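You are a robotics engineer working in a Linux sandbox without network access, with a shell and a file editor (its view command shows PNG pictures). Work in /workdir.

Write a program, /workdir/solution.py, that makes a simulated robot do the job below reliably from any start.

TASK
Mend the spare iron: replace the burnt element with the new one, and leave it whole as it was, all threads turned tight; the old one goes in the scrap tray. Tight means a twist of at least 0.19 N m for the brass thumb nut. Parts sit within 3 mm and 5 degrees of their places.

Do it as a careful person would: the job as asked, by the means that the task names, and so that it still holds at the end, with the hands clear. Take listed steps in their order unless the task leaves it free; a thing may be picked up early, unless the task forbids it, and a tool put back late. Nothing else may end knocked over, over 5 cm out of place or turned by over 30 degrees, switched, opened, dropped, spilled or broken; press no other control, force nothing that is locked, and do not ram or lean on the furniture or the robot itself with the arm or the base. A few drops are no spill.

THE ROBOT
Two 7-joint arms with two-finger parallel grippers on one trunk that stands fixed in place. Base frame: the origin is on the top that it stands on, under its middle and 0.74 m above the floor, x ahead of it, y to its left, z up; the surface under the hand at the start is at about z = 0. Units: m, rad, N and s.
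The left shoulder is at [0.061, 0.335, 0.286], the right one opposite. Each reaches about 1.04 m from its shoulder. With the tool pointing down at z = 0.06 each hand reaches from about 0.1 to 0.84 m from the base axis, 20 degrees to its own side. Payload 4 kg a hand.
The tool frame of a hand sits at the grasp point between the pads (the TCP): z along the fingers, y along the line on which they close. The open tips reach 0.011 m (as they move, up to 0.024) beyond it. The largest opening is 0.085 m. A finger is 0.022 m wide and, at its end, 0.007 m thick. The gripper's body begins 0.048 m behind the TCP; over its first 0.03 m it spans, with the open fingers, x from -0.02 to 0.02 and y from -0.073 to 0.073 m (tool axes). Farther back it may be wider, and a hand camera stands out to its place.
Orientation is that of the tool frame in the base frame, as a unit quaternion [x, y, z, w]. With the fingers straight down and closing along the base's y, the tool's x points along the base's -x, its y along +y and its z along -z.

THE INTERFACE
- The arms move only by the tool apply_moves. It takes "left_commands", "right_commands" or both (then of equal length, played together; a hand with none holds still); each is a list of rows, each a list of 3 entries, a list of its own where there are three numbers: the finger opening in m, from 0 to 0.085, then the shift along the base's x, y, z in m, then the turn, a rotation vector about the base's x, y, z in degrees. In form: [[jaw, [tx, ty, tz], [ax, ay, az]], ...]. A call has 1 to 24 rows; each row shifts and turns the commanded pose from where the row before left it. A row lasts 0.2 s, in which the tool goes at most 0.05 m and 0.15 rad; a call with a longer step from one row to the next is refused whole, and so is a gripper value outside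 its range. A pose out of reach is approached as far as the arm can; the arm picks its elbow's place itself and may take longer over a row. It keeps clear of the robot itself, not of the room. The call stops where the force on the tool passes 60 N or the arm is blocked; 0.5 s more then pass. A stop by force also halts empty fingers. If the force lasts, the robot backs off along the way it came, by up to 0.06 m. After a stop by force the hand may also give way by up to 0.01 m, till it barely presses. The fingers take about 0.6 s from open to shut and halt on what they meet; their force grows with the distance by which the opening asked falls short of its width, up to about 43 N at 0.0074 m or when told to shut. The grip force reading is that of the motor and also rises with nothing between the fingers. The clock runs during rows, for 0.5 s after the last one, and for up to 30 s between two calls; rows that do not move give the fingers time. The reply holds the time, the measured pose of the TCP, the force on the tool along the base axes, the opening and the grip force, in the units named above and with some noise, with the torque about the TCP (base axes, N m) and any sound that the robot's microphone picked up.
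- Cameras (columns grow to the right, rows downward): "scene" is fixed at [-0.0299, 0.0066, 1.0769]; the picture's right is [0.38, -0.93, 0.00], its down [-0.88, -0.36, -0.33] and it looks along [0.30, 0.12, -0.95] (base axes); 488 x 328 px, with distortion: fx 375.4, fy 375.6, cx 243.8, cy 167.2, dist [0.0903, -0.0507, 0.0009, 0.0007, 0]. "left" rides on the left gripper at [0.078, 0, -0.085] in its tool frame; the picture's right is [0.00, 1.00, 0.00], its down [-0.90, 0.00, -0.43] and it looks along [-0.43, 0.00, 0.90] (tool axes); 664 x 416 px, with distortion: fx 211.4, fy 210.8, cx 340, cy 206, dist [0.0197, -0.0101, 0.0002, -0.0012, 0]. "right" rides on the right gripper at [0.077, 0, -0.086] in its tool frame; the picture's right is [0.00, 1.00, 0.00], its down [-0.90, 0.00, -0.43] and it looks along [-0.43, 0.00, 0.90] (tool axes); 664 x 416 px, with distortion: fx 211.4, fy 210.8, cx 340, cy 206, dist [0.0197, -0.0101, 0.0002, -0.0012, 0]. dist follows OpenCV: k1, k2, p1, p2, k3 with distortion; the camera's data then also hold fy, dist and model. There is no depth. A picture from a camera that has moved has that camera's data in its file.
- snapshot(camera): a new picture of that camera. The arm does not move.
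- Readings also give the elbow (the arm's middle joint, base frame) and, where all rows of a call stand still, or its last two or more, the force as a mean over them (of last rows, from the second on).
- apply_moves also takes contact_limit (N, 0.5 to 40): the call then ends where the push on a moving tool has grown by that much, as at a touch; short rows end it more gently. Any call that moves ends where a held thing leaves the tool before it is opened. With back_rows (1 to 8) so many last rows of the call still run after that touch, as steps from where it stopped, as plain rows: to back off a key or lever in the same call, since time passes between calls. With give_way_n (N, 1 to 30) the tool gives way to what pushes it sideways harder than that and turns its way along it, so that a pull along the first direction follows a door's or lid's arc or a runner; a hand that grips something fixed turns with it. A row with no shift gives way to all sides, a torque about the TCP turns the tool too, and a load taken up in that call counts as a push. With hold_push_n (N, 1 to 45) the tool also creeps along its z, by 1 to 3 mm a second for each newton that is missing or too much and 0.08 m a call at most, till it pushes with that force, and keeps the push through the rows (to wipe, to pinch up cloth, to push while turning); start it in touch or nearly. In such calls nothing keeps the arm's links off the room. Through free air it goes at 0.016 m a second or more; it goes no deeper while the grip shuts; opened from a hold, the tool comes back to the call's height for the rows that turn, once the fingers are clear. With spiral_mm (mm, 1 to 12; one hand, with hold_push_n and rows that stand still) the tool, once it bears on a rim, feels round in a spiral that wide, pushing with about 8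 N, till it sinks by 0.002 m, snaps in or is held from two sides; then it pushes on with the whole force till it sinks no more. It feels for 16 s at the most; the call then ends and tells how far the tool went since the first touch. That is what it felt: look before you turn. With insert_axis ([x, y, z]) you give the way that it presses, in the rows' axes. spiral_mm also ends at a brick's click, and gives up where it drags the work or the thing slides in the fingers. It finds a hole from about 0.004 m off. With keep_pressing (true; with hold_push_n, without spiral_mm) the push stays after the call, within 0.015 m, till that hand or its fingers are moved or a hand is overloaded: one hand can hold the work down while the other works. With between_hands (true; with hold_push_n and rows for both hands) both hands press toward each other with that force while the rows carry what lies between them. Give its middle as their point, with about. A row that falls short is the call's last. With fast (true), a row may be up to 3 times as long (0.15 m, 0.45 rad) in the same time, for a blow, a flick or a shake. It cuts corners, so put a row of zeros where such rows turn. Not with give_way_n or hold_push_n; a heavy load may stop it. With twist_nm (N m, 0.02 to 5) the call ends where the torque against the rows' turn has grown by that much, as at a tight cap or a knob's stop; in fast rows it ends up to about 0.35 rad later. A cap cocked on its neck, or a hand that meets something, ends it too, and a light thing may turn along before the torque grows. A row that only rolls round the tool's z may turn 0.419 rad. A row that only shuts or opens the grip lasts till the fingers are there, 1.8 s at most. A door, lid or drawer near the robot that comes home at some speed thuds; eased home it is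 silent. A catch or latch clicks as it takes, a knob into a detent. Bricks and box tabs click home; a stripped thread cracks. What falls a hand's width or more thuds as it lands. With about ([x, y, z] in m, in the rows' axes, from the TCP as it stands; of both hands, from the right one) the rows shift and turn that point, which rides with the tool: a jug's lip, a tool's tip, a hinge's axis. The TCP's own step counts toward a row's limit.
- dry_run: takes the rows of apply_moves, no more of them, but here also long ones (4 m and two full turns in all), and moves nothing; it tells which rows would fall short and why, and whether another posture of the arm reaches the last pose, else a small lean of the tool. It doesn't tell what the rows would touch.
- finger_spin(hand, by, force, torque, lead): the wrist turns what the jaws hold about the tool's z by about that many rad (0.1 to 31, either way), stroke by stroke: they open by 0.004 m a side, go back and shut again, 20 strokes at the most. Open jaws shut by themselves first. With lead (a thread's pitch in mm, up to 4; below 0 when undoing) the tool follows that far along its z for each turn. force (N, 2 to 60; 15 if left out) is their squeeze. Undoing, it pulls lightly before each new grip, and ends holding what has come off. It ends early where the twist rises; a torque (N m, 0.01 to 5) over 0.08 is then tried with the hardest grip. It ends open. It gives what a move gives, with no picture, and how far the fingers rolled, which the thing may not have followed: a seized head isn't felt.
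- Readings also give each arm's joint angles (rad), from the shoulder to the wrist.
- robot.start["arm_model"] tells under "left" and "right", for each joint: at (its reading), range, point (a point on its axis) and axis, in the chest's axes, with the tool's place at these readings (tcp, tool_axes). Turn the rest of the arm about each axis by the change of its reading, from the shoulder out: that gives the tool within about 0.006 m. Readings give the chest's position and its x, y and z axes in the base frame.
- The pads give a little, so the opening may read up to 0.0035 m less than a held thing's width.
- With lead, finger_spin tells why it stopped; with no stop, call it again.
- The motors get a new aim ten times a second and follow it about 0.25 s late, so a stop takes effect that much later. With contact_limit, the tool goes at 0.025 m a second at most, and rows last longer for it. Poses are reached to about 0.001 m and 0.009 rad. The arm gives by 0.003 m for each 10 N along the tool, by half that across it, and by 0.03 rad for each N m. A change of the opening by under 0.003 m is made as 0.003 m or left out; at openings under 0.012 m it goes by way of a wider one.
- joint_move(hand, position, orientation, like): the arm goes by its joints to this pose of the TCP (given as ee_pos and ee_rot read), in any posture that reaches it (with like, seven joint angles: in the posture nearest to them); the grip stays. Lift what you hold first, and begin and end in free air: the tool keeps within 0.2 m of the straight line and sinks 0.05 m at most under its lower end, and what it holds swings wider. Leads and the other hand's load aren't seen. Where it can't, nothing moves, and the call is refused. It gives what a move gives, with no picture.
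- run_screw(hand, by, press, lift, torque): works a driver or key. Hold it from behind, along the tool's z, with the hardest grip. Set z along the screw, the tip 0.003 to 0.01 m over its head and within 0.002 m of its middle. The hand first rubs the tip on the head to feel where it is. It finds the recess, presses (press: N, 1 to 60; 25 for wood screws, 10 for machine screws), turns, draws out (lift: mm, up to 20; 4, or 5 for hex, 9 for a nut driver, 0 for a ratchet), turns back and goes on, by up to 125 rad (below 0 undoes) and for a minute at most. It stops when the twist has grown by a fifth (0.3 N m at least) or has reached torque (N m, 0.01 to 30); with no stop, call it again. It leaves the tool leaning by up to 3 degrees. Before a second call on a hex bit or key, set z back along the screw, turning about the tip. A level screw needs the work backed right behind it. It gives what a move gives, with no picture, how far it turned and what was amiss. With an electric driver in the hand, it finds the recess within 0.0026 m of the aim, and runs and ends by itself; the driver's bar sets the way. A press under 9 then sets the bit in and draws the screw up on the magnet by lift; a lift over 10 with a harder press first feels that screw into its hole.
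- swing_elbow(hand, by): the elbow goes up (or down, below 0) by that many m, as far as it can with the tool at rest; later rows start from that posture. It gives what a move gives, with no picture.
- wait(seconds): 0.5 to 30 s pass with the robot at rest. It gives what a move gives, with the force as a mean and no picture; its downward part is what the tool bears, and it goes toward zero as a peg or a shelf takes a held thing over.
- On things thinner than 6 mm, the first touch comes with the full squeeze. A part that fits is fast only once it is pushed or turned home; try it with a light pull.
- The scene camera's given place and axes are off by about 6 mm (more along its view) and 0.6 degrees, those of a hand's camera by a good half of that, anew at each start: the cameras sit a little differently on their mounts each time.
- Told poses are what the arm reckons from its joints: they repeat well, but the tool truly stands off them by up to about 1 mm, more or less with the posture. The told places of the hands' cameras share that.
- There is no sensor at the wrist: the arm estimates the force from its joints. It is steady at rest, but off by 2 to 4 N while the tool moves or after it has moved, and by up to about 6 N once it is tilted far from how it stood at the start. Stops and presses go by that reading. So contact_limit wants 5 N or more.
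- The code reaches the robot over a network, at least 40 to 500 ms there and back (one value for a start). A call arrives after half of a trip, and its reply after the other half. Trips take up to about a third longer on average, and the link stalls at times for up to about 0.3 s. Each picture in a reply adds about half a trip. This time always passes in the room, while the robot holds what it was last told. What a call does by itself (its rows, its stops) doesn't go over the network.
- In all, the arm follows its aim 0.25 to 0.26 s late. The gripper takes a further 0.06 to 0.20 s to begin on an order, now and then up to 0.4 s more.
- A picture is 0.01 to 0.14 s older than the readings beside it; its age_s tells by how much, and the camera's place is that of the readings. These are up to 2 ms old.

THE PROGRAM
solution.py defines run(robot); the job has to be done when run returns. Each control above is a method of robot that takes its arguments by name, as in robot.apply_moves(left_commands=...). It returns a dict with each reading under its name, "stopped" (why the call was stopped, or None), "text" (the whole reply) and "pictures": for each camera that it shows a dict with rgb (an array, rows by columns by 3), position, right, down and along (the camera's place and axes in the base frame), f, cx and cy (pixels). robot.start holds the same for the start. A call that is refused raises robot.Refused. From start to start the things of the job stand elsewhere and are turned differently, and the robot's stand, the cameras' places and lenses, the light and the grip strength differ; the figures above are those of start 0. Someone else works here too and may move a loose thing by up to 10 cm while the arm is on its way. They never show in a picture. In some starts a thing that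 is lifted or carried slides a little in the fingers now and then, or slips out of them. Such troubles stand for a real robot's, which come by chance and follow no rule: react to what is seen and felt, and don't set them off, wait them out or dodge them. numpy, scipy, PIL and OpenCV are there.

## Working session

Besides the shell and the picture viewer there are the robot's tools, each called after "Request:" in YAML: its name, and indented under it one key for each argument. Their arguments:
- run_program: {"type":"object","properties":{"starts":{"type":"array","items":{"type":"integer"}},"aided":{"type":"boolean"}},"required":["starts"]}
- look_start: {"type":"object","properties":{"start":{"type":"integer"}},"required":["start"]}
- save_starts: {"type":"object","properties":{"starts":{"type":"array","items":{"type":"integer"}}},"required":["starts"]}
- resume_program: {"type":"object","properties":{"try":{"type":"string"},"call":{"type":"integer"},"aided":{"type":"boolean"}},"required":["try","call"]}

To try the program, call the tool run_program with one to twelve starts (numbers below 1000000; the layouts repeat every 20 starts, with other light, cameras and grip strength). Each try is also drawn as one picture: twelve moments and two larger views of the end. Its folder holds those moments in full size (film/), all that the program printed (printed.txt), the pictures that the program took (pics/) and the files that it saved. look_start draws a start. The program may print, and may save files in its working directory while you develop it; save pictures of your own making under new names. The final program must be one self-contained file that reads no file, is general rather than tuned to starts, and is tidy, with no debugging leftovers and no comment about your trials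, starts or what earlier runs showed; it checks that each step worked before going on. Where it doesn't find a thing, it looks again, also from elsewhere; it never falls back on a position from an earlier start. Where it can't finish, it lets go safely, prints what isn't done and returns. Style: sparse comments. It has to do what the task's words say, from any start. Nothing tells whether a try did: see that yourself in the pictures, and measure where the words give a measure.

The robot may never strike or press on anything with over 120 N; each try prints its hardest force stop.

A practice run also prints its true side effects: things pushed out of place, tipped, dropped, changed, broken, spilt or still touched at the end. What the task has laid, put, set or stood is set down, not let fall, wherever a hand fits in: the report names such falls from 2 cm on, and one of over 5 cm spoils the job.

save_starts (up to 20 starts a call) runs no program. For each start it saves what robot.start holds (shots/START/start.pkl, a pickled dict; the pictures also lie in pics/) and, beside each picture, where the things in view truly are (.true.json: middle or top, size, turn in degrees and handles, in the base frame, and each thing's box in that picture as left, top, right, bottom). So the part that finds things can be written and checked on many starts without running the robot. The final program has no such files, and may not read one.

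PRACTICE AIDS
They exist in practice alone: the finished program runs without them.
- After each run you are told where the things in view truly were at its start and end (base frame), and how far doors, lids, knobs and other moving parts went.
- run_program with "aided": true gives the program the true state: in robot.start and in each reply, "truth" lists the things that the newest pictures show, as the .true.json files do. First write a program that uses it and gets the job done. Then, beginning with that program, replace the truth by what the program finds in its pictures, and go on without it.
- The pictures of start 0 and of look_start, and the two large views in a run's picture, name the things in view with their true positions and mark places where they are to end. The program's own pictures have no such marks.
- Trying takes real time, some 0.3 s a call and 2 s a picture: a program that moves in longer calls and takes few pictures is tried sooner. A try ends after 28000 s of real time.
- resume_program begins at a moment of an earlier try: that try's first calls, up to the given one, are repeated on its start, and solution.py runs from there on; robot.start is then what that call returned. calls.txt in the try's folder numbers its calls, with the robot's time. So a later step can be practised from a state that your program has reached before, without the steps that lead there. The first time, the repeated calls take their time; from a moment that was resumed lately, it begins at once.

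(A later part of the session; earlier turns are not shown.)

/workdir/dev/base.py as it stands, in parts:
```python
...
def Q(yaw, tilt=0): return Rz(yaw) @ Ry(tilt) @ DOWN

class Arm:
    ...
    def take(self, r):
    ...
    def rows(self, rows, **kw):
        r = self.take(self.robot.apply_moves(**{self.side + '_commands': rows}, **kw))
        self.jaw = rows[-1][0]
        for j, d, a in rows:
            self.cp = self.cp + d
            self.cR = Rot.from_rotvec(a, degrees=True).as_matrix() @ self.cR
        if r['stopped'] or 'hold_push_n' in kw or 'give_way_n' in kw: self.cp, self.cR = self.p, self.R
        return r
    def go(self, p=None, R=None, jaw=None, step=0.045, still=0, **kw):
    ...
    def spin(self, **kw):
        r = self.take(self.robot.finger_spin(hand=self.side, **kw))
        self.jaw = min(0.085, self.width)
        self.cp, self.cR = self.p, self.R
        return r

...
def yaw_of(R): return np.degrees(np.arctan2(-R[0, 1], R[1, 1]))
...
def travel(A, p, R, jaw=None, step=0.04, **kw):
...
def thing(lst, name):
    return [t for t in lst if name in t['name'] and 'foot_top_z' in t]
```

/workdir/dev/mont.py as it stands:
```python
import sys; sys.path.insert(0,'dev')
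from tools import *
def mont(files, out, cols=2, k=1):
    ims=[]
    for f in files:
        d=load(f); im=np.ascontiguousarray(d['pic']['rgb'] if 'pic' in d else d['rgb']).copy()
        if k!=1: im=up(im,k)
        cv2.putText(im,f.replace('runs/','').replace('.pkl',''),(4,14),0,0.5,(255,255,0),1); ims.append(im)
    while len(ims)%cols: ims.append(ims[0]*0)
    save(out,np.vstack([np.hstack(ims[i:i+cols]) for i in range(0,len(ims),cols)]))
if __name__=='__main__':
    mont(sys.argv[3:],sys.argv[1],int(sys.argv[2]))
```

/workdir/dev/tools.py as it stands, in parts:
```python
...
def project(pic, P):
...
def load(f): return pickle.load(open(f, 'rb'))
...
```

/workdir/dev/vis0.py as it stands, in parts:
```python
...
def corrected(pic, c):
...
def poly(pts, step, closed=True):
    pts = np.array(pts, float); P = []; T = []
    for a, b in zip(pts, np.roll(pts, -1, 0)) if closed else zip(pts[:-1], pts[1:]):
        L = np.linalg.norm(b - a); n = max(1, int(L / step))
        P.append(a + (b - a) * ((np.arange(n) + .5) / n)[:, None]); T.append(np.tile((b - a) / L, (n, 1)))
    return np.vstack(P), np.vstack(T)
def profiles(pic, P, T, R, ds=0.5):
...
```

Request:
resume_program:
  try: "007_start0"
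  call: 99
  aided: true

```text
start 0: the program ran to its end; ended at 410 s after 56 calls; force stops 0; side effects: none; picture: runs/016_start0/film.png
truly, at the start (base frame, m): new element middle [0.344, -0.241, 0.012], turned -9.0 degrees; iron cover middle [0.28, 0.072, 0.072], turned -90.0 degrees; brass thumb nut middle [0.28, 0.173, 0.064], turned -90.0 degrees; brass thumb nut middle [0.28, -0.008, 0.064], turned -90.0 degrees; scrap tray top [0.261, 0.416, 0.004], turned -71.0 degrees; iron leaflet middle [0.615, 0.121, 0.133], turned -92.0 degrees; scrap tray middle [0.261, 0.416, 0.014], turned -71.0 degrees; rubber service mat middle [0.28, 0.07, 0.005], turned -90.0 degrees; soleplate middle [0.28, 0.072, 0.038], turned -90.0 degrees
truly, at the end (base frame, m): new element middle [0.344, -0.241, 0.012], turned -9.0 degrees; iron cover middle [0.28, 0.07, 0.072], turned -90.0 degrees; brass thumb nut middle [0.14, 0.138, 0.007], turned 12.0 degrees; scrap tray top [0.261, 0.416, 0.004], turned -71.0 degrees; soleplate middle [0.28, 0.071, 0.038], turned -90.0 degrees; rubber service mat middle [0.28, 0.07, 0.005], turned -90.0 degrees; scrap tray middle [0.261, 0.416, 0.014], turned -71.0 degrees; striped t-shirt middle [0.218, -0.661, 0.032], its own corners (two of the hem, then the upper outer ends) [[0.139, -0.665, 0.001], [0.211, -0.657, 0.001], [0.267, -0.759, 0.001], [0.163, -0.584, 0.001]], the middle of its top edge [0.302, -0.683, 0.005], 20% lying open; iron leaflet middle [0.615, 0.121, 0.133], turned -92.0 degrees
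.279, 0.172, 0.064], 34.0), ([0.28, 0.071, 0.038], -90.0)]  []
step 377.5 [0.2799 0.1723 0.0834] yaw -129.8 0.0239 16.4 [-0.31  0.62  0.52] [-0.27 -0.24 -0.11] [([0.279, 0.172, 0.064], 4.0), ([0.28, 0.071, 0.038], -90.0)]  []
step 379.4 [0.2799 0.1723 0.0833] yaw -160.0 0.0239 16.9 [ 1.18  0.58 -0.02] [ 0.08  0.19 -0.1 ] [([0.279, 0.172, 0.064], -26.0), ([0.28, 0.071, 0.038], -90.0)]  []
step 381.3 [0.2798 0.1723 0.0832] yaw 170.2 0.0239 16.5 [0.71 0.01 0.77] [ 0.01  0.08 -0.15] [([0.279, 0.172, 0.064], -56.0), ([0.28, 0.071, 0.038], -90.0)]  []
step 383.3 [0.2798 0.1724 0.0831] yaw 140.0 0.0239 17.2 [0.14 0.02 0.75] [-0.03 -0.02 -0.15] [([0.279, 0.172, 0.064], -86.0), ([0.28, 0.071, 0.038], -90.0)]  []
step 385.2 [0.2798 0.1724 0.083 ] yaw 110.3 0.0239 16.9 [ 0.53 -0.46  0.13] [ 0.03  0.22 -0.19] [([0.279, 0.172, 0.064], -116.0), ([0.28, 0.071, 0.038], -90.0)]  []
step 387.1 [0.2797 0.1725 0.0828] yaw 80.2 0.0239 17.1 [0.15 0.6  0.71] [-0.1  -0.11 -0.15] [([0.279, 0.172, 0.064], -146.0), ([0.28, 0.071, 0.038], -90.0)]  []
step 389.0 [0.2797 0.1725 0.0827] yaw 50.2 0.0239 16.4 [0.12 0.36 0.05] [-0.17 -0.03  0.03] [([0.279, 0.172, 0.064], -176.0), ([0.28, 0.071, 0.038], -90.0)]  []
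step 395.5 [0.2798 0.1723 0.0826] yaw -129.9 0.0239 15.9 [0.77 0.77 0.63] [-0.15  0.21 -0.13] [([0.279, 0.172, 0.064], 154.0), ([0.28, 0.071, 0.038], -90.0)]  []
step 397.4 [0.2798 0.1723 0.0825] yaw -159.9 0.0239 16.2 [0.47 0.66 0.44] [-0.05 -0.02  0.01] [([0.279, 0.172, 0.064], 124.0), ([0.28, 0.071, 0.038], -90.0)]  []
step 400.1 [0.2799 0.1723 0.082 ] yaw 170.2 0.0248 17.6 [ 1.27  0.06 -0.25] [-0.25 -0.08  0.02] [([0.279, 0.172, 0.064], 109.0), ([0.28, 0.071, 0.038], -90.0)]  []
step 402.0 [0.2795 0.1727 0.0818] yaw 140.2 0.0248 18.6 [-0.53  0.58 -3.23] [ 0.06  0.08 -0.03] [([0.279, 0.172, 0.064], 109.0), ([0.28, 0.071, 0.038], -90.0)]  []
step 403.9 [0.2798 0.1727 0.0819] yaw 110.3 0.0248 18.1 [ 0.06  2.62 -3.52] [-0.1   0.09  0.08] [([0.279, 0.172, 0.064], 108.0), ([0.28, 0.071, 0.038], -90.0)]  []
step 405.8 [0.2797 0.1711 0.0814] yaw 80.2 0.0248 17.8 [ 0.44 -1.88 -4.23] [-0.01 -0.05 -0.09] [([0.28, 0.172, 0.064], 108.0), ([0.28, 0.071, 0.038], -90.0)]  []
step 407.7 [0.2804 0.173  0.0819] yaw 50.2 0.0248 17.8 [ 2.88 -0.08 -4.08] [0.06 0.   0.03] [([0.279, 0.172, 0.064], 108.0), ([0.28, 0.071, 0.038], -90.0)]  []
open 410.2 [0.2805 0.1731 0.0806] yaw 50.2 0.0328 0.1 [ 0.25 -0.28  0.3 ] [ 0.12 -0.01 -0.04] [([0.279, 0.172, 0.064], 108.0), ([0.28, 0.071, 0.038], -90.0)]  []
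```

```bash
cd /workdir; head -20 runs/016_start0/printed.txt | cut -c1-200; tail -3 runs/016_start0/calls.txt
```

```text
above 280.2 [0.2804 0.1728 0.1053] yaw -99.7 0.0239 16.2 [ 0.3 -0.1  0.4] [-0.07  0.05 -0.04] [([0.28, 0.174, 0.087], 125.0), ([0.28, 0.071, 0.038], -90.0)]  []
down 283.3 [0.28   0.1719 0.0876] yaw -100.2 0.0239 16.5 [ 1.7 -2.7 -0.9] [ 0.15  0.12 -0.04] [([0.28, 0.173, 0.07], 125.0), ([0.28, 0.071, 0.038], -90.0)] stopped in row 11 (left hand): the force on 
turned 287.4 [0.2804 0.1735 0.0871] yaw 50.1 0.0239 16.1 [ 2.83 -0.22 -4.32] [ 0.21 -0.05  0.23] [([0.28, 0.173, 0.069], -85.0), ([0.28, 0.071, 0.038], -90.0)]  []
   back 292.7 [0.2801 0.1742 0.0877] yaw -99.7 0.0336 0.1 [ 0.6  0.6 -0.6] [ 0.02 -0.1  -0.11] [([0.28, 0.173, 0.069], -85.0), ([0.28, 0.071, 0.038], -90.0)]  []
turned 297.2 [0.279  0.1721 0.0871] yaw 50.1 0.0239 16.8 [-1.38 -2.29 -0.23] [-0.12 -0.05 -0.15] [([0.279, 0.173, 0.068], 65.0), ([0.28, 0.071, 0.038], -90.0)]  []
   back 302.1 [0.2801 0.1737 0.0881] yaw -99.7 0.0336 0.1 [ 0.8  0.3 -0.5] [-0.08  0.13  0.02] [([0.279, 0.173, 0.068], 65.0), ([0.28, 0.071, 0.038], -90.0)]  []
turned 309.3 [0.2795 0.173  0.0862] yaw 49.9 0.0239 16.3 [-1.99 -2.61 -0.38] [-0.03  0.18 -0.13] [([0.279, 0.173, 0.068], -145.0), ([0.28, 0.072, 0.038], -90.0)]  []
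   back 314.1 [0.2802 0.1723 0.0876] yaw -99.5 0.0336 0.0 [0.8 0.5 0.8] [-0.07  0.03  0.1 ] [([0.279, 0.173, 0.068], -145.0), ([0.28, 0.072, 0.038], -90.0)]  []
turned 321.3 [0.2805 0.1736 0.0884] yaw 50.1 0.0239 16.5 [2.16 1.63 0.02] [ 0.09  0.22 -0.11] [([0.28, 0.173, 0.067], 5.0), ([0.28, 0.072, 0.038], -90.0)]  []
   back 326.2 [0.2794 0.1726 0.0858] yaw -99.7 0.0336 0.0 [ 1.7 -0.2  0.6] [ 0.07  0.2  -0.05] [([0.28, 0.173, 0.067], 5.0), ([0.28, 0.071, 0.038], -90.0)]  []
turned 330.9 [0.2806 0.174  0.0855] yaw 49.9 0.0239 17.1 [3.63 4.33 0.12] [-0.15 -0.12 -0.19] [([0.28, 0.173, 0.067], 155.0), ([0.28, 0.071, 0.038], -90.0)]  []
   back 336.2 [0.2796 0.1719 0.0859] yaw -99.7 0.0336 0.0 [ 1.4  0.9 -0.3] [-0.19  0.13 -0.05] [([0.28, 0.173, 0.067], 155.0), ([0.28, 0.071, 0.038], -90.0)]  []
turned 340.9 [0.2804 0.1732 0.0853] yaw 50.1 0.0239 16.6 [ 1.72  4.02 -1.1 ] [-0.19 -0.05 -0.05] [([0.279, 0.173, 0.066], -55.0), ([0.28, 0.071, 0.038], -90.0)]  []
   back 345.7 [0.2796 0.1724 0.0844] yaw -99.8 0.0336 0.0 [0.6 1.4 0.1] [-0.2  -0.04 -0.11] [([0.279, 0.173, 0.066], -56.0), ([0.28, 0.071, 0.038], -90.0)]  []
turned 350.0 [0.2801 0.1728 0.0839] yaw 49.9 0.0239 16.0 [1.1  3.97 0.45] [-0.11 -0.12 -0.05] [([0.279, 0.173, 0.066], 94.0), ([0.28, 0.071, 0.038], -90.0)]  []
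   back 354.8 [0.2789 0.1722 0.0838] yaw -99.7 0.0336 0.0 [0.1 0.3 0.1] [ 0.03 -0.1   0.02] [([0.279, 0.172, 0.066], 94.0), ([0.28, 0.071, 0.038], -90.0)]  []
turned 360.0 [0.2796 0.1726 0.0835] yaw 50.1 0.0239 17.0 [ 0.52  0.22 -1.12] [ 0.02  0.08 -0.02] [([0.279, 0.172, 0.065], -116.0), ([0.28, 0.071, 0.038], -90.0)]  []
   back 365.8 [0.2796 0.1719 0.0834] yaw -100.0 0.0336 0.1 [1.  1.  0.2] [-0.2   0.06 -0.09] [([0.279, 0.172, 0.065], -116.0), ([0.28, 0.071, 0.038], -90.0)]  []
turned 370.3 [0.2799 0.1729 0.0826] yaw 49.9 0.0239 16.2 [1.99 3.35 0.25] [-0.16  0.09 -0.06] [([0.279, 0.172, 0.064], 34.0), ([0.28, 0.071, 0.038], -90.0)]  []
   back 375.2 [0.2798 0.1723 0.0834] yaw -100.0 0.0336 0.0 [0.8 0.6 0.4] [-0.19  0.17 -0.08] [([0.279, 0.172, 0.064], 34.0), ([0.28, 0.071, 0.038], -90.0)]  []
153 405.8 s apply_moves
154 407.7 s apply_moves
155 410.2 s apply_moves
```

```bash
cd /workdir; cat > dev/e9.py <<'E'
def nut(r):
    r = r['truth'] if isinstance(r, dict) else r
    return [(x['centre'], x['yaw']) for x in thing(r, 'nut') + thing(r, 'sole') if x['centre'][0] > 0.2]
def sh(L, tag, r, n=8):
    T = [L.take(L.robot.wait(seconds=0.5))['left_ft_torque'][2] for _ in range(n)]
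    print(tag, L.p.round(4), 'yaw %.1f' % yaw_of(L.R), L.width, r['left_finger_force'], L.force, 'T %.3f sd %.3f' % (np.mean(T), np.std(T)), nut(r), (r['stopped'] or '')[:90], [k for k in r if 'sound' in k])
def run(robot):
    robot.start.update(robot.wait(seconds=0.5))
    L = Arm(robot, 'left')
    L.jaw = 0.033
    L.go([0.2798, 0.1724, 0.0825], Q(-100))
    r = L.rows([[0.0, Z, Z]] + [[0.0, Z, [0, 0, -10]]] * 4); sh(L, 'free', r)
    r = L.rows([[0.0, Z, [0, 0, -10]]] * 2); sh(L, 'free', r)
    for k in range(8):
        r = L.rows([[0.0, Z, [0, 0, -4]]] * 2); sh(L, 'step', r)
    r = L.rows([[0.0, Z, [0, 0, -10]]] * 4); sh(L, 'more', r)
    r = L.rows([[0.033, Z, Z]]); sh(L, 'open', r)
    r = L.rows([[0.033, Z, [0, 0, -4]]] * 2); sh(L, 'open', r)
    L.go([0.2798, 0.1724, 0.0825]); travel(L, L.cp, Q(-130))
    r = L.spin(by=1.5, torque=0.3, lead=1); sh(L, 'spin', r);  print([l for l in r['text'].split('\n') if not l.startswith(('left_', 'right_', 'chest', 'time'))])
E
cat dev/base.py dev/e9.py > solution.py
```

```text
(no output)
```

Request:
resume_program:
  try: "016_start0"
  call: 147
  aided: true

```text
start 0: the program ran to its end; ended at 566 s after 130 calls; force stops 0; side effects: none; picture: runs/017_start0/film.png
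truly, at the start (base frame, m): new element middle [0.344, -0.241, 0.012], turned -9.0 degrees; iron cover middle [0.28, 0.072, 0.072], turned -90.0 degrees; brass thumb nut middle [0.28, 0.173, 0.064], turned -90.0 degrees; brass thumb nut middle [0.28, -0.008, 0.064], turned -90.0 degrees; scrap tray top [0.261, 0.416, 0.004], turned -71.0 degrees; iron leaflet middle [0.615, 0.121, 0.133], turned -92.0 degrees; scrap tray middle [0.261, 0.416, 0.014], turned -71.0 degrees; rubber service mat middle [0.28, 0.07, 0.005], turned -90.0 degrees; soleplate middle [0.28, 0.072, 0.038], turned -90.0 degrees
truly, at the end (base frame, m): new element middle [0.344, -0.241, 0.012], turned -9.0 degrees; iron cover middle [0.28, 0.07, 0.072], turned -90.0 degrees; brass thumb nut middle [0.14, 0.138, 0.007], turned 12.0 degrees; scrap tray top [0.261, 0.416, 0.004], turned -71.0 degrees; soleplate middle [0.279, 0.07, 0.038], turned -90.0 degrees; rubber service mat middle [0.28, 0.07, 0.005], turned -90.0 degrees; scrap tray middle [0.261, 0.416, 0.014], turned -71.0 degrees; striped t-shirt middle [0.218, -0.661, 0.032], its own corners (two of the hem, then the upper outer ends) [[0.139, -0.665, 0.001], [0.211, -0.657, 0.001], [0.267, -0.759, 0.001], [0.163, -0.584, 0.001]], the middle of its top edge [0.302, -0.683, 0.005], 20% lying open; iron leaflet middle [0.615, 0.121, 0.133], turned -92.0 degrees
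free [0.2797 0.1721 0.0827] yaw -140.0 0.0239 42.7 [ 1.18 -0.21  0.54] T 0.105 sd 0.033 [([0.279, 0.172, 0.064], 144.0), ([0.28, 0.071, 0.038], -90.0)]  []
free [0.2795 0.1722 0.0826] yaw -160.0 0.0239 43.0 [-0.1  -0.29  0.59] T -0.089 sd 0.052 [([0.279, 0.172, 0.064], 124.0), ([0.28, 0.071, 0.038], -90.0)]  []
step [0.2795 0.1723 0.0825] yaw -168.1 0.0239 42.9 [0.86 0.52 1.76] T 0.076 sd 0.091 [([0.279, 0.172, 0.064], 117.0), ([0.28, 0.071, 0.038], -90.0)]  []
step [0.2795 0.1724 0.0824] yaw -175.9 0.0239 42.2 [1.34 0.3  0.73] T 0.077 sd 0.116 [([0.279, 0.172, 0.064], 110.0), ([0.28, 0.071, 0.038], -90.0)]  []
step [0.2795 0.1724 0.0823] yaw 176.0 0.0244 42.5 [ 1.25  0.2  -0.12] T 0.319 sd 0.098 [([0.279, 0.172, 0.064], 103.0), ([0.28, 0.071, 0.038], -90.0)]  []
step [0.2793 0.1725 0.082 ] yaw 168.1 0.0244 43.0 [ 1.83 -0.47 -1.85] T 0.146 sd 0.079 [([0.279, 0.172, 0.064], 97.0), ([0.28, 0.071, 0.038], -90.0)]  []
step [0.2795 0.1726 0.0818] yaw 160.3 0.0248 43.0 [ 1.62  0.5  -1.49] T 0.299 sd 0.120 [([0.279, 0.172, 0.064], 94.0), ([0.28, 0.071, 0.038], -90.0)]  []
step [0.2795 0.1724 0.0815] yaw 151.8 0.0248 42.6 [ 0.01  2.4  -3.59] T -0.029 sd 0.122 [([0.279, 0.172, 0.064], 93.0), ([0.28, 0.071, 0.038], -90.0)]  []
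step [0.2796 0.1724 0.0815] yaw 144.1 0.0244 42.5 [ 1.17  0.48 -3.79] T -0.091 sd 0.110 [([0.28, 0.172, 0.064], 93.0), ([0.28, 0.071, 0.038], -90.0)]  []
step [0.2797 0.1723 0.0815] yaw 136.2 0.0244 42.4 [ 0.71  0.72 -5.32] T 0.141 sd 0.083 [([0.28, 0.172, 0.064], 93.0), ([0.28, 0.071, 0.038], -90.0)]  []
more [0.2793 0.1726 0.0815] yaw 96.2 0.0248 42.6 [ 2.56 -0.03 -6.24] T 0.280 sd 0.088 [([0.28, 0.172, 0.064], 91.0), ([0.28, 0.071, 0.038], -90.0)]  []
open [0.2796 0.1724 0.0801] yaw 96.2 0.0332 0.0 [1.6  0.93 2.72] T 0.131 sd 0.008 [([0.279, 0.172, 0.064], 91.0), ([0.279, 0.07, 0.038], -90.0)]  []
open [0.2791 0.1726 0.083 ] yaw 88.1 0.0332 0.1 [ 0.49  0.27 -0.16] T 0.007 sd 0.004 [([0.279, 0.172, 0.064], 91.0), ([0.279, 0.07, 0.038], -90.0)]  []
spin [0.2803 0.1724 0.0828] yaw -134.4 0.0372 0.0 [ 0.88 -0.09  1.6 ] T -0.108 sd 0.004 [([0.279, 0.172, 0.064], 91.0), ([0.279, 0.07, 0.038], -90.0)] the twist at the wrist rose to the torque asked for []
['fingers rolled: 0.035', 'strokes: 2', 'stopped: the twist at the wrist rose to the torque asked for']
```

```bash
cd /workdir; mkdir -p src; cat > /tmp/c.py <<'E'
import sys; sys.path.insert(0,'dev')
from vis0 import *
from cal1 import corr
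cL=np.load('dev/cL0.npy'); cR=np.load('dev/cR0.npy')
import glob,os
from mont import mont
mont([f'runs/010_start0/{n}.pkl' for n in 'cv0 cv1 cv2 cv3 pl_pre pl_up pl_table b0 b1 s0 s1 s3'.split()],'v/a.png',3)
E
python3 /tmp/c.py
```

```text
(no output)
```

View /workdir/v/a.png

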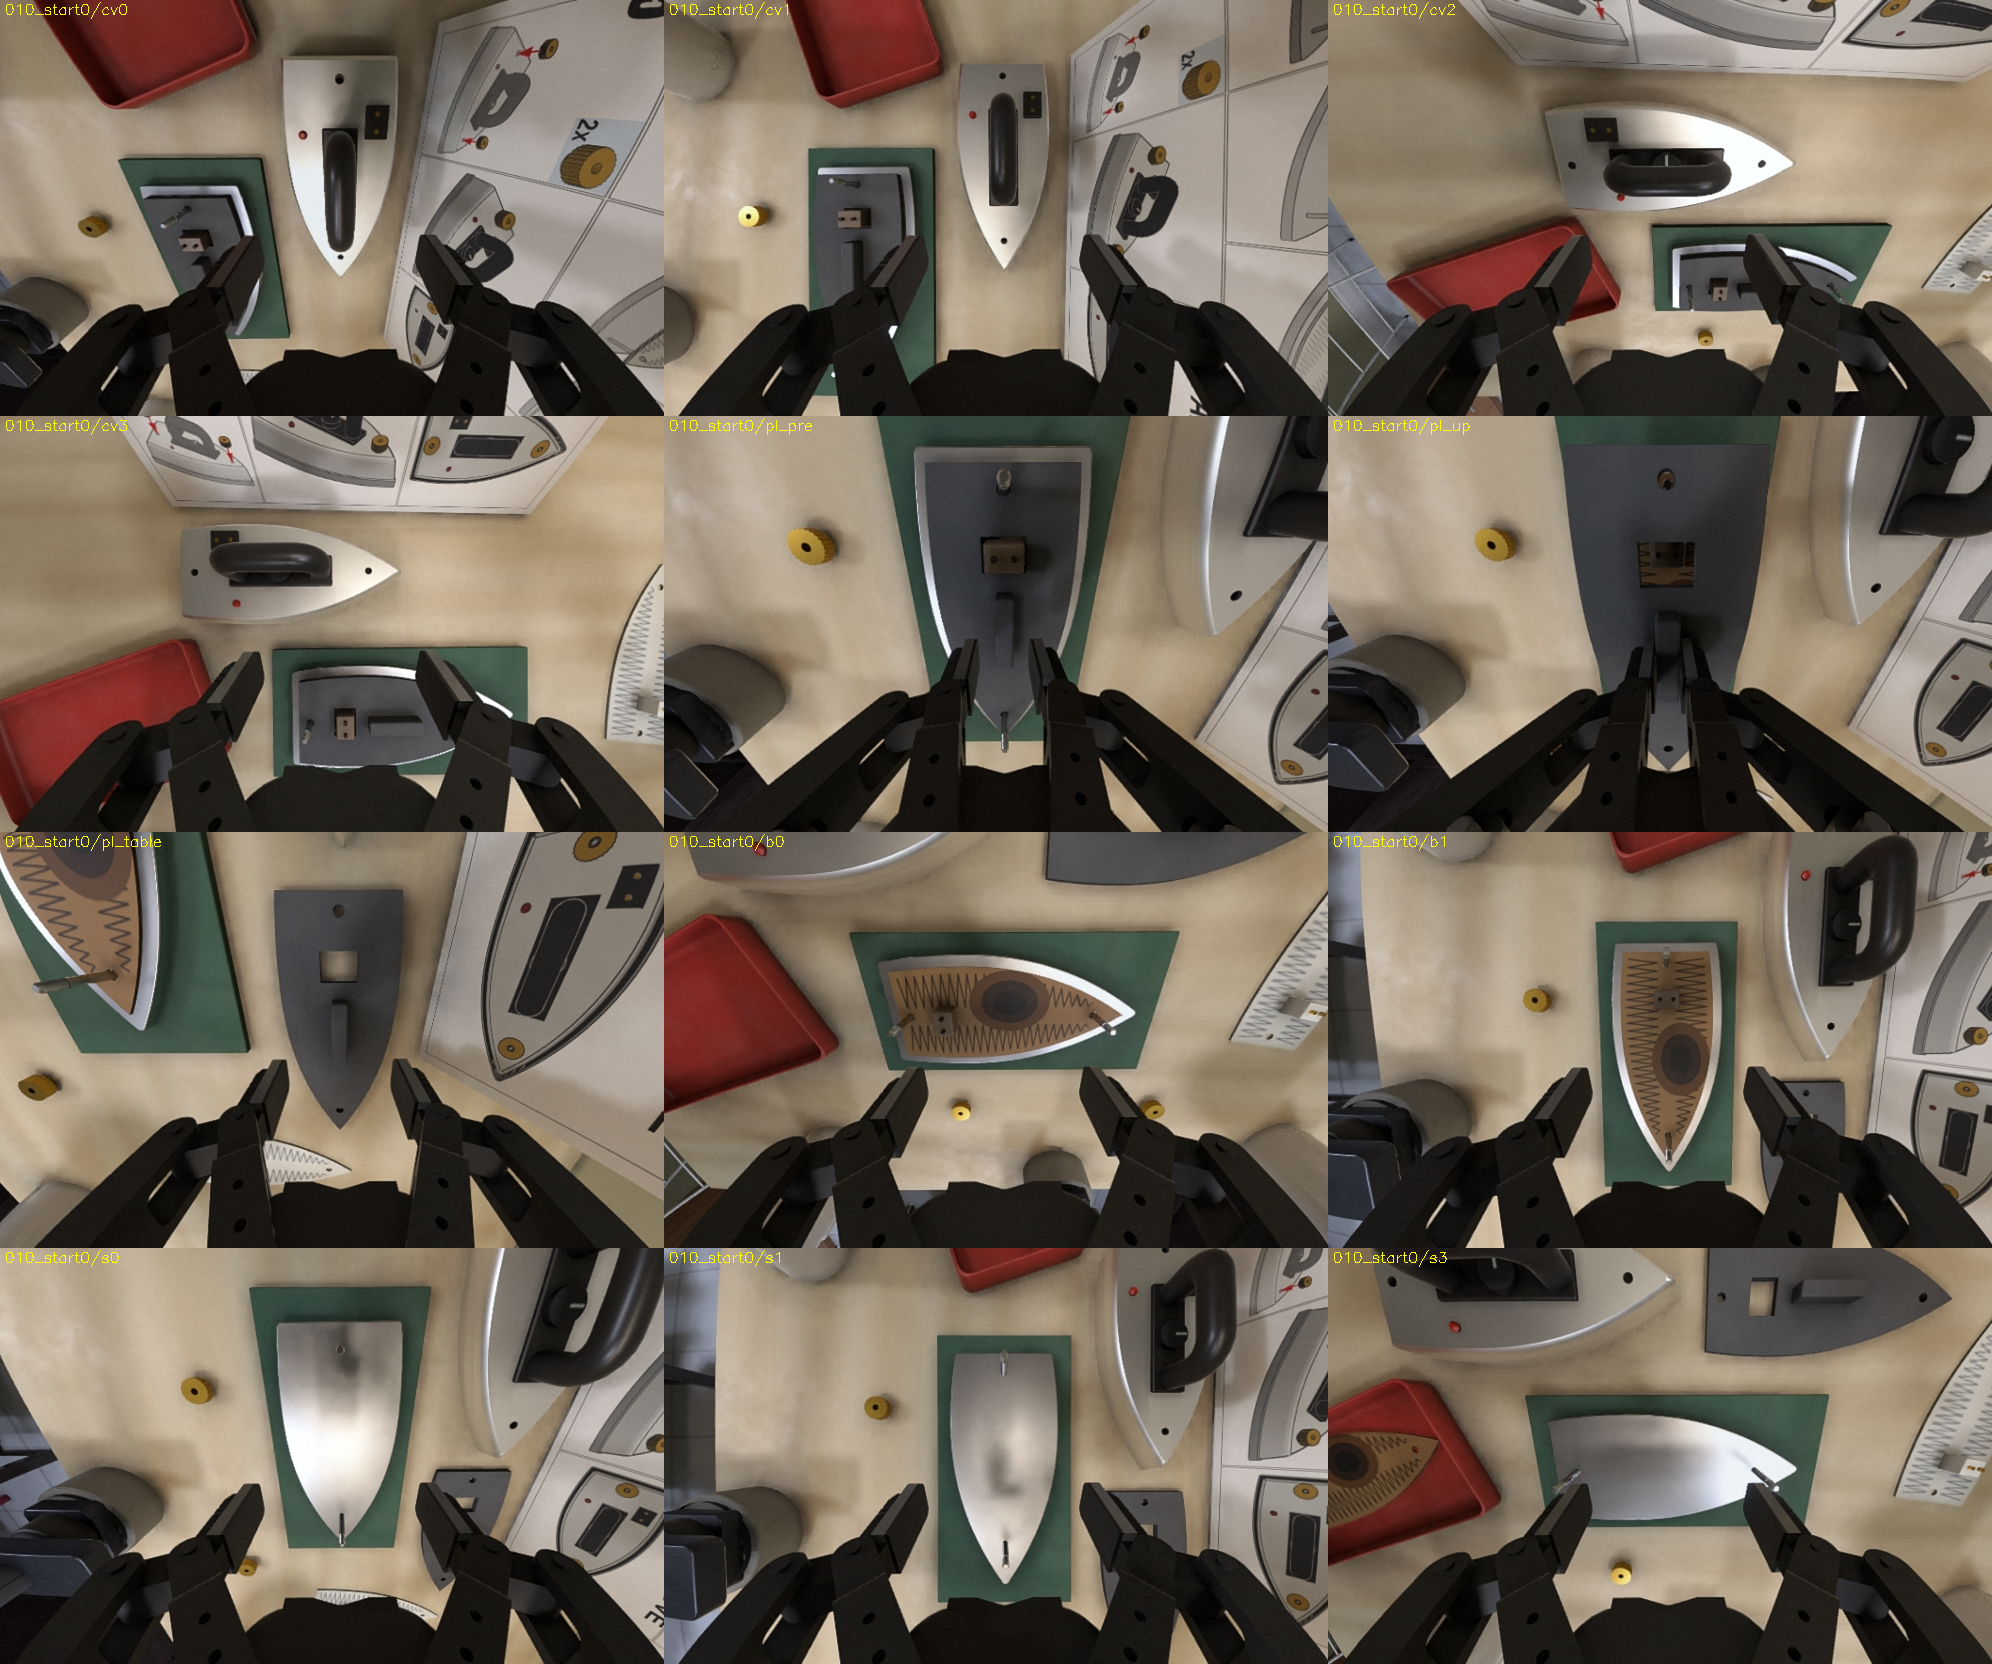

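```bash
cd /workdir; cat > src/a_head.py <<'E'
"""Replaces the burnt element of the spare iron and screws the iron together again."""
import itertools

import cv2
import numpy as np
from scipy.optimize import least_squares
from scipy.spatial.transform import Rotation

MM = 0.001
UP = np.array([0.0, 0.0, 1.0])


class Trouble(Exception):
    """A step did not work."""


def unit(v):
    return v / (np.linalg.norm(v, axis=-1, keepdims=True) + 1e-12)


def wrap(degrees):
    return (degrees + 180) % 360 - 180


def rot(vector):
    return cv2.Rodrigues(np.asarray(vector, float))[0]


def rotvec(R):
    return Rotation.from_matrix(R).as_rotvec()


def rot_z(degrees):
    return rot(UP * np.radians(degrees))


def rot_y(degrees):
    return rot([0, np.radians(degrees), 0])


class Pose:
    def __init__(self, p, R=None, yaw=0.0):
        self.p = np.array(p, float)
        self.R = rot_z(yaw) if R is None else R

    def __matmul__(self, other):
        return Pose(self.at(other.p), self.R @ other.R)

    def at(self, points):
        return np.asarray(points, float) @ self.R.T + self.p

    def inv(self):
        return Pose(-self.R.T @ self.p, self.R.T)

    def moved(self, shift):
        return Pose(self.p + shift, self.R)

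    def at_height(self, z):
        return Pose([self.p[0], self.p[1], z], self.R)

    def level(self, z):
        return Pose([self.p[0], self.p[1], z], yaw=self.yaw)

    @property
    def yaw(self):
        return np.degrees(np.arctan2(-self.R[0, 1], self.R[1, 1]))

    @property
    def tilt(self):
        return np.degrees(np.arccos(min(1.0, abs(self.R[2, 2]))))
E
cat > /tmp/c.py <<'E'
import sys; sys.path.insert(0,'dev')
from vis0 import *
from cal0 import matedges
import json
# free mat model: height, size offset, pixel bias, over all calibration sets
def mat_pts(mat):
    P, T = poly([[-.075,-.15,0],[.075,-.15,0],[.075,.15,0],[-.075,.15,0]], 0.005)
    return P, T, np.cross(T,[0,0,1.])
def meas(pic, P, T, N, R, gam):
    p=dict(pic); p['rgb']=(255*(pic['rgb']/255.)**gam).astype(np.float32)
    uv, n, s, pr, ok = profiles(p, P, T, R)
    flip = ((project(pic, P + 1e-4 * N) - uv) * n).sum(1) < 0
    n[flip] *= -1; pr[flip] = pr[flip, ::-1]
    g = pr[:, 2:, 0] - pr[:, :-2, 0]
    k = g[:, 1:-1].argmax(1) + 1; i = np.arange(len(k))
    a, b, c = g[i, k-1], g[i, k], g[i, k+1]
    off = s[k+1] + 0.25 * (a - c) / np.minimum(a - 2*b + c, -1e-6)
    ins = pr[i, np.maximum(k - 6, 0)]
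    ok &= (b > 12) & (ins[:,1] > ins[:,0] * 1.15)
    return uv + n*off[:,None], n, ok
for gam in (1,2.2):
  print('gamma',gam)
  for st in (1,3,4,5,6,7,8):
    T=json.load(open(glob.glob(f'shots/{st}/pics/*scene.true.json')[0]))['things']
    mat=[t for t in T if 'mat' in t['name']][0]['centre']
    for arm in 'LR':
        D=[load(f'runs/011_start{st}/{arm}{n}.pkl')['pic'] for n in ('c0','c1','c2','_park')]
        P0,T0,N0=mat_pts(mat)
        x=np.zeros(12)
        def world(x): return (P0)@Rot.from_rotvec([x[10],x[11],x[9]]).as_matrix().T+[mat[0]+x[6],mat[1]+x[7],0.009+x[8]]
        for R in (16,8,4,3):
            obs=[]
            for d in D:
                p=corrected(d,x[:6]); P=world(x); uv,n,ok=meas(p,P,T0,N0,R,gam)
                ok&=((p['position']-P)*N0).sum(1)<0
                obs.append((uv,n,ok))
            def f(x): 
                P=world(x)
                return np.concatenate([((project(corrected(d,x[:6]),P[o[2]])-o[0][o[2]])*o[1][o[2]]).sum(1) for d,o in zip(D,obs)]+[x[10:]/0.003])
            x=least_squares(f,x,loss='cauchy',f_scale=R/8).x
        r=f(x)
        print(st,arm,'deg',np.degrees(x[:3]).round(2),'mm',(x[3:6]*1000).round(1),'mat',(x[6:9]*1000).round(1),np.degrees(x[9:]).round(2),len(r),'mad %.3f'%np.median(abs(r)))
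E
python3 /tmp/c.py
```

```text
gamma 1
1 L deg [ 0.19 -0.47 -0.11] mm [ 1.9  1.7 -4.2] mat [ 0.3 -0.2  0.6] [-0.09  0.12  0.03] 311 mad 0.090
1 R deg [ 0.25 -0.23 -0.25] mm [-0.9 -1.3 -3. ] mat [ 0.6 -0.1 -1.4] [ 0.01 -0.04 -0.04] 323 mad 0.068
3 L deg [-0.11 -0.03 -0.03] mm [ 3.3  2.4 -2.3] mat [ 1.1  0.2 -0.5] [-0.13 -0.05 -0.01] 320 mad 0.085
3 R deg [ 0.12  0.13 -0.  ] mm [ 2.9 -0.   1.6] mat [-0.1  0.5 -1.3] [0.1  0.03 0.01] 326 mad 0.047
4 L deg [-0.35 -0.36  0.26] mm [ 0.5  2.8 -4.7] mat [-0.4  1.4 -1.1] [-0.1  -0.06 -0.01] 322 mad 0.069
4 R deg [ 0.    0.38 -0.24] mm [-1.1  3.2 12.8] mat [-0.7 -0.1 -3.7] [ 0.17 -0.01 -0.01] 284 mad 0.061
5 L deg [0.38 0.1  0.21] mm [3.2 1.6 4.1] mat [-0.8 -0.7 -2.5] [-0.   -0.06 -0.  ] 321 mad 0.068
5 R deg [-0.12  0.07  0.11] mm [ 0.6  1.5 -1.7] mat [-0.1  0.2 -1.9] [ 0.08 -0.   -0.01] 297 mad 0.065
6 L deg [-0.01  0.27  0.21] mm [-0.9 -0.8 -0.2] mat [-0.1  1.6 -2.9] [0.01 0.   0.  ] 104 mad 0.045
6 R deg [0.22 0.32 0.07] mm [-2.2  0.5 -0.6] mat [-0.1  0.4 -3.4] [ 0.08 -0.01  0.  ] 260 mad 0.066
7 L deg [ -9.34 -78.98 161.06] mm [31.6 99.4 48. ] mat [1.1 5.4 1.9] [-179.44    0.     -0.  ] 2 mad 0.000
7 R deg [-0.01 -0.38  0.08] mm [-3.   4.   4.5] mat [ 0.5 -0.4  0.1] [ 0.07 -0.1  -0.01] 242 mad 0.060
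8 L deg [ 0.31  0.35 -0.11] mm [ 0.1 -1.1 -3.6] mat [-1.   0.7 -1. ] [ 0.09 -0.06 -0.02] 311 mad 0.076
8 R deg [ 0.08 -0.1   0.17] mm [1.  1.3 3.7] mat [ 0.3 -0.2 -2.8] [ 0.15  0.01 -0.04] 311 mad 0.069
gamma 2.2
1 L deg [ 0.21 -0.34 -0.12] mm [ 1.3  1.9 -4.2] mat [ 0.3 -0.4  1.1] [-0.04  0.17  0.07] 329 mad 0.090
1 R deg [ 0.23 -0.25 -0.22] mm [-0.8 -1.4 -3. ] mat [ 0.6  0.1 -0.6] [-0.01 -0.03  0.01] 332 mad 0.062
3 L deg [-0.12  0.02 -0.05] mm [ 3.1  2.6 -2.6] mat [1.1 0.  0.6] [-0.1 -0.   0. ] 337 mad 0.088
3 R deg [ 0.1   0.09 -0.01] mm [ 3.1 -0.1  1.3] mat [-0.1  0.7 -0.4] [0.1  0.06 0.05] 347 mad 0.072
4 L deg [-0.3  -0.28  0.24] mm [ 0.2  3.3 -4.4] mat [-0.4  1.3  0. ] [-0.05 -0.02  0.02] 335 mad 0.069
4 R deg [-0.01  0.34 -0.23] mm [-0.9  3.2 12.9] mat [-0.8 -0.  -3. ] [0.15 0.01 0.03] 334 mad 0.058
5 L deg [0.33 0.14 0.16] mm [3.  1.3 4.6] mat [-0.8 -0.9 -2.1] [0.07 0.   0.03] 343 mad 0.078
5 R deg [-0.09  0.02  0.12] mm [ 0.8  1.9 -2.4] mat [-0.1  0.4 -0.3] [ 0.06 -0.    0.01] 336 mad 0.074
6 L deg [0.12 0.31 0.25] mm [-1.2  0.4 -0.3] mat [-0.1  1.7 -1.7] [ 0.    0.01 -0.01] 334 mad 0.067
6 R deg [0.26 0.28 0.07] mm [-2.   1.1 -1.4] mat [-0.1  0.6 -1.9] [ 0.06 -0.    0.02] 328 mad 0.056
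7 L deg [-0.22  0.06  0.08] mm [-3.  -1.1 -0.1] mat [-0.4 -0.1 -1.1] [ 0.07 -0.07 -0.01] 294 mad 0.055
7 R deg [-0.   -0.45  0.04] mm [-2.6  4.3  3.9] mat [ 0.5 -0.4  1.6] [ 0.09 -0.04 -0.  ] 300 mad 0.060
8 L deg [ 0.34  0.34 -0.13] mm [ 0.2 -0.6 -3.5] mat [-1.   0.7  0.5] [ 0.1  -0.01  0.02] 297 mad 0.057
8 R deg [ 0.08 -0.16  0.19] mm [1.3 1.6 3.2] mat [ 0.3  0.1 -1. ] [ 0.11  0.04 -0.02] 324 mad 0.064
```

```bash
cd /workdir; python3 dev/mont.py v/a.png 3 runs/011_start6/{Lc0,Rc1,e_held}.pkl runs/011_start7/{Lc0,Rc1,e_held}.pkl runs/011_start8/{Lc1,R_park,e_pre0}.pkl; python3 - <<'E'
import json,glob,pickle,numpy as np
for st in range(20):
    T=json.load(open(glob.glob(f'/workdir/shots/{st}/pics/*scene.true.json')[0]))['things']
    for f in glob.glob(f'/workdir/shots/{st}/pics/*.true.json'): T+=json.load(open(f))['things']
    g=lambda n:next((t for t in T if n in t['name'] and 'centre' in t and 'yaw' in t),None)
    s=pickle.load(open(f'/workdir/shots/{st}/start.pkl','rb'))
    print(st,[(g(n)['centre'][:2],g(n)['yaw']) if g(n) else None for n in ('mat','tray','new el','leaflet')], s['chest position'], s['left_ee_pos'], s['right_ee_pos'])
E
```

```text
0 [([0.28, 0.07], -90.0), ([0.261, 0.416], -71.0), ([0.344, -0.241], -9.0), ([0.615, 0.121], -92.0)] [0.0001, -0.0001, 0.2857] [0.4446, 0.4425, 0.3009] [0.4544, -0.0673, 0.2786]
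1 [([0.28, -0.13], -90.0), None, ([0.312, -0.454], -21.0), ([0.63, -0.148], -91.0)] [-0.0002, -0.0001, 0.2858] [0.5404, 0.0504, 0.3489] [0.399, -0.3693, 0.3538]
2 [([0.23, -0.13], -90.0), None, ([0.224, -0.479], -149.0), ([0.574, -0.162], -90.0)] [-0.0001, 0.0002, 0.2859] [0.5392, -0.0683, 0.3251] [0.4331, -0.5785, 0.2755]
3 [([0.28, 0.07], -90.0), ([0.286, 0.432], -73.0), ([0.276, -0.294], -106.0), ([0.618, 0.107], -91.0)] [-0.0001, -0.0, 0.2858] [0.5201, 0.3609, 0.3253] [0.3725, -0.0526, 0.3108]
4 [([0.28, 0.07], -90.0), ([0.252, 0.43], -76.0), ([0.352, -0.299], -27.0), ([0.622, 0.043], -90.0)] [0.0, -0.0001, 0.2857] [0.4096, 0.3575, 0.3238] [0.4561, -0.059, 0.2682]
5 [([0.28, 0.02], -90.0), ([0.294, 0.345], -89.0), ([0.298, -0.265], 122.0), ([0.626, 0.058], -89.0)] [-0.0001, 0.0, 0.2859] [0.3893, 0.2454, 0.3503] [0.4414, -0.1278, 0.2908]
6 [([0.28, -0.03], -90.0), ([0.333, 0.321], -76.0), ([0.268, -0.319], 139.0), ([0.626, -0.069], -90.0)] [-0.0, 0.0, 0.2858] [0.4352, 0.1481, 0.3439] [0.4947, -0.2255, 0.2883]
7 [([0.23, 0.02], -90.0), ([0.252, 0.375], -107.0), ([0.306, -0.262], -12.0), ([0.568, -0.008], -91.0)] [-0.0, 0.0001, 0.2859] [0.4666, 0.3717, 0.3295] [0.4392, -0.137, 0.3274]
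8 [([0.23, -0.13], -90.0), ([0.233, 0.227], -85.0), ([0.273, -0.459], -43.0), ([0.574, -0.13], -90.0)] [-0.0, 0.0001, 0.2857] [0.3739, -0.0422, 0.2781] [0.5025, -0.4582, 0.2948]
9 [([0.28, -0.08], -90.0), ([0.311, 0.262], -82.0), ([0.318, -0.365], -45.0), ([0.615, -0.101], -87.0)] [-0.0002, -0.0001, 0.2859] [0.4409, 0.1312, 0.3324] [0.4679, -0.2769, 0.3449]
10 [([0.28, -0.03], -90.0), ([0.269, 0.326], -96.0), ([0.255, -0.323], -143.0), ([0.626, -0.024], -89.0)] [-0.0, 0.0001, 0.2858] [0.4225, 0.181, 0.3194] [0.485, -0.2451, 0.3308]
11 [([0.23, 0.07], -90.0), ([0.277, 0.432], -74.0), ([0.26, -0.255], -108.0), ([0.573, 0.081], -92.0)] [0.0001, -0.0001, 0.2858] [0.4343, 0.4411, 0.3214] [0.3758, 0.0226, 0.2544]
12 [([0.28, 0.07], -90.0), ([0.28, 0.394], -70.0), ([0.308, -0.253], -152.0), ([0.617, 0.065], -94.0)] [0.0, 0.0, 0.2858] [0.4295, 0.3344, 0.2721] [0.4583, -0.0395, 0.2475]
13 [([0.28, -0.03], -90.0), ([0.309, 0.318], -102.0), ([0.309, -0.385], -94.0), ([0.626, 0.02], -91.0)] [0.0001, 0.0002, 0.2857] [0.4198, 0.1873, 0.3424] [0.4839, -0.2488, 0.3367]
14 [([0.28, 0.02], -90.0), ([0.269, 0.343], -101.0), ([0.309, -0.29], -19.0), ([0.618, -0.003], -89.0)] [-0.0001, 0.0, 0.286] [0.4856, 0.2437, 0.2899] [0.4464, -0.1086, 0.2491]
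15 [([0.28, -0.03], -90.0), ([0.318, 0.307], -105.0), ([0.3, -0.294], -26.0), ([0.62, -0.03], -90.0)] [-0.0001, 0.0001, 0.2855] [0.437, 0.1438, 0.3345] [0.4369, -0.1431, 0.2642]
16 [([0.28, 0.02], -90.0), ([0.316, 0.377], -105.0), ([0.273, -0.253], 41.0), ([0.628, 0.04], -91.0)] [0.0, -0.0001, 0.2857] [0.4795, 0.2561, 0.3448] [0.4446, -0.1165, 0.3301]
17 [([0.28, -0.03], -90.0), ([0.3, 0.282], -83.0), ([0.269, -0.318], 150.0), ([0.633, -0.059], -90.0)] [-0.0, 0.0, 0.2858] [0.4353, 0.1489, 0.2887] [0.4291, -0.1651, 0.3527]
18 [([0.28, 0.07], -90.0), ([0.264, 0.429], -80.0), ([0.268, -0.281], -153.0), ([0.62, 0.077], -93.0)] [0.0003, -0.0, 0.2857] [0.4861, 0.3613, 0.2485] [0.3749, -0.0304, 0.2776]
19 [([0.28, -0.03], -90.0), ([0.263, 0.325], -99.0), ([0.322, -0.356], 17.0), ([0.616, -0.015], -87.0)] [0.0001, -0.0, 0.2857] [0.4974, 0.2173, 0.2509] [0.4279, -0.1684, 0.3161]
```

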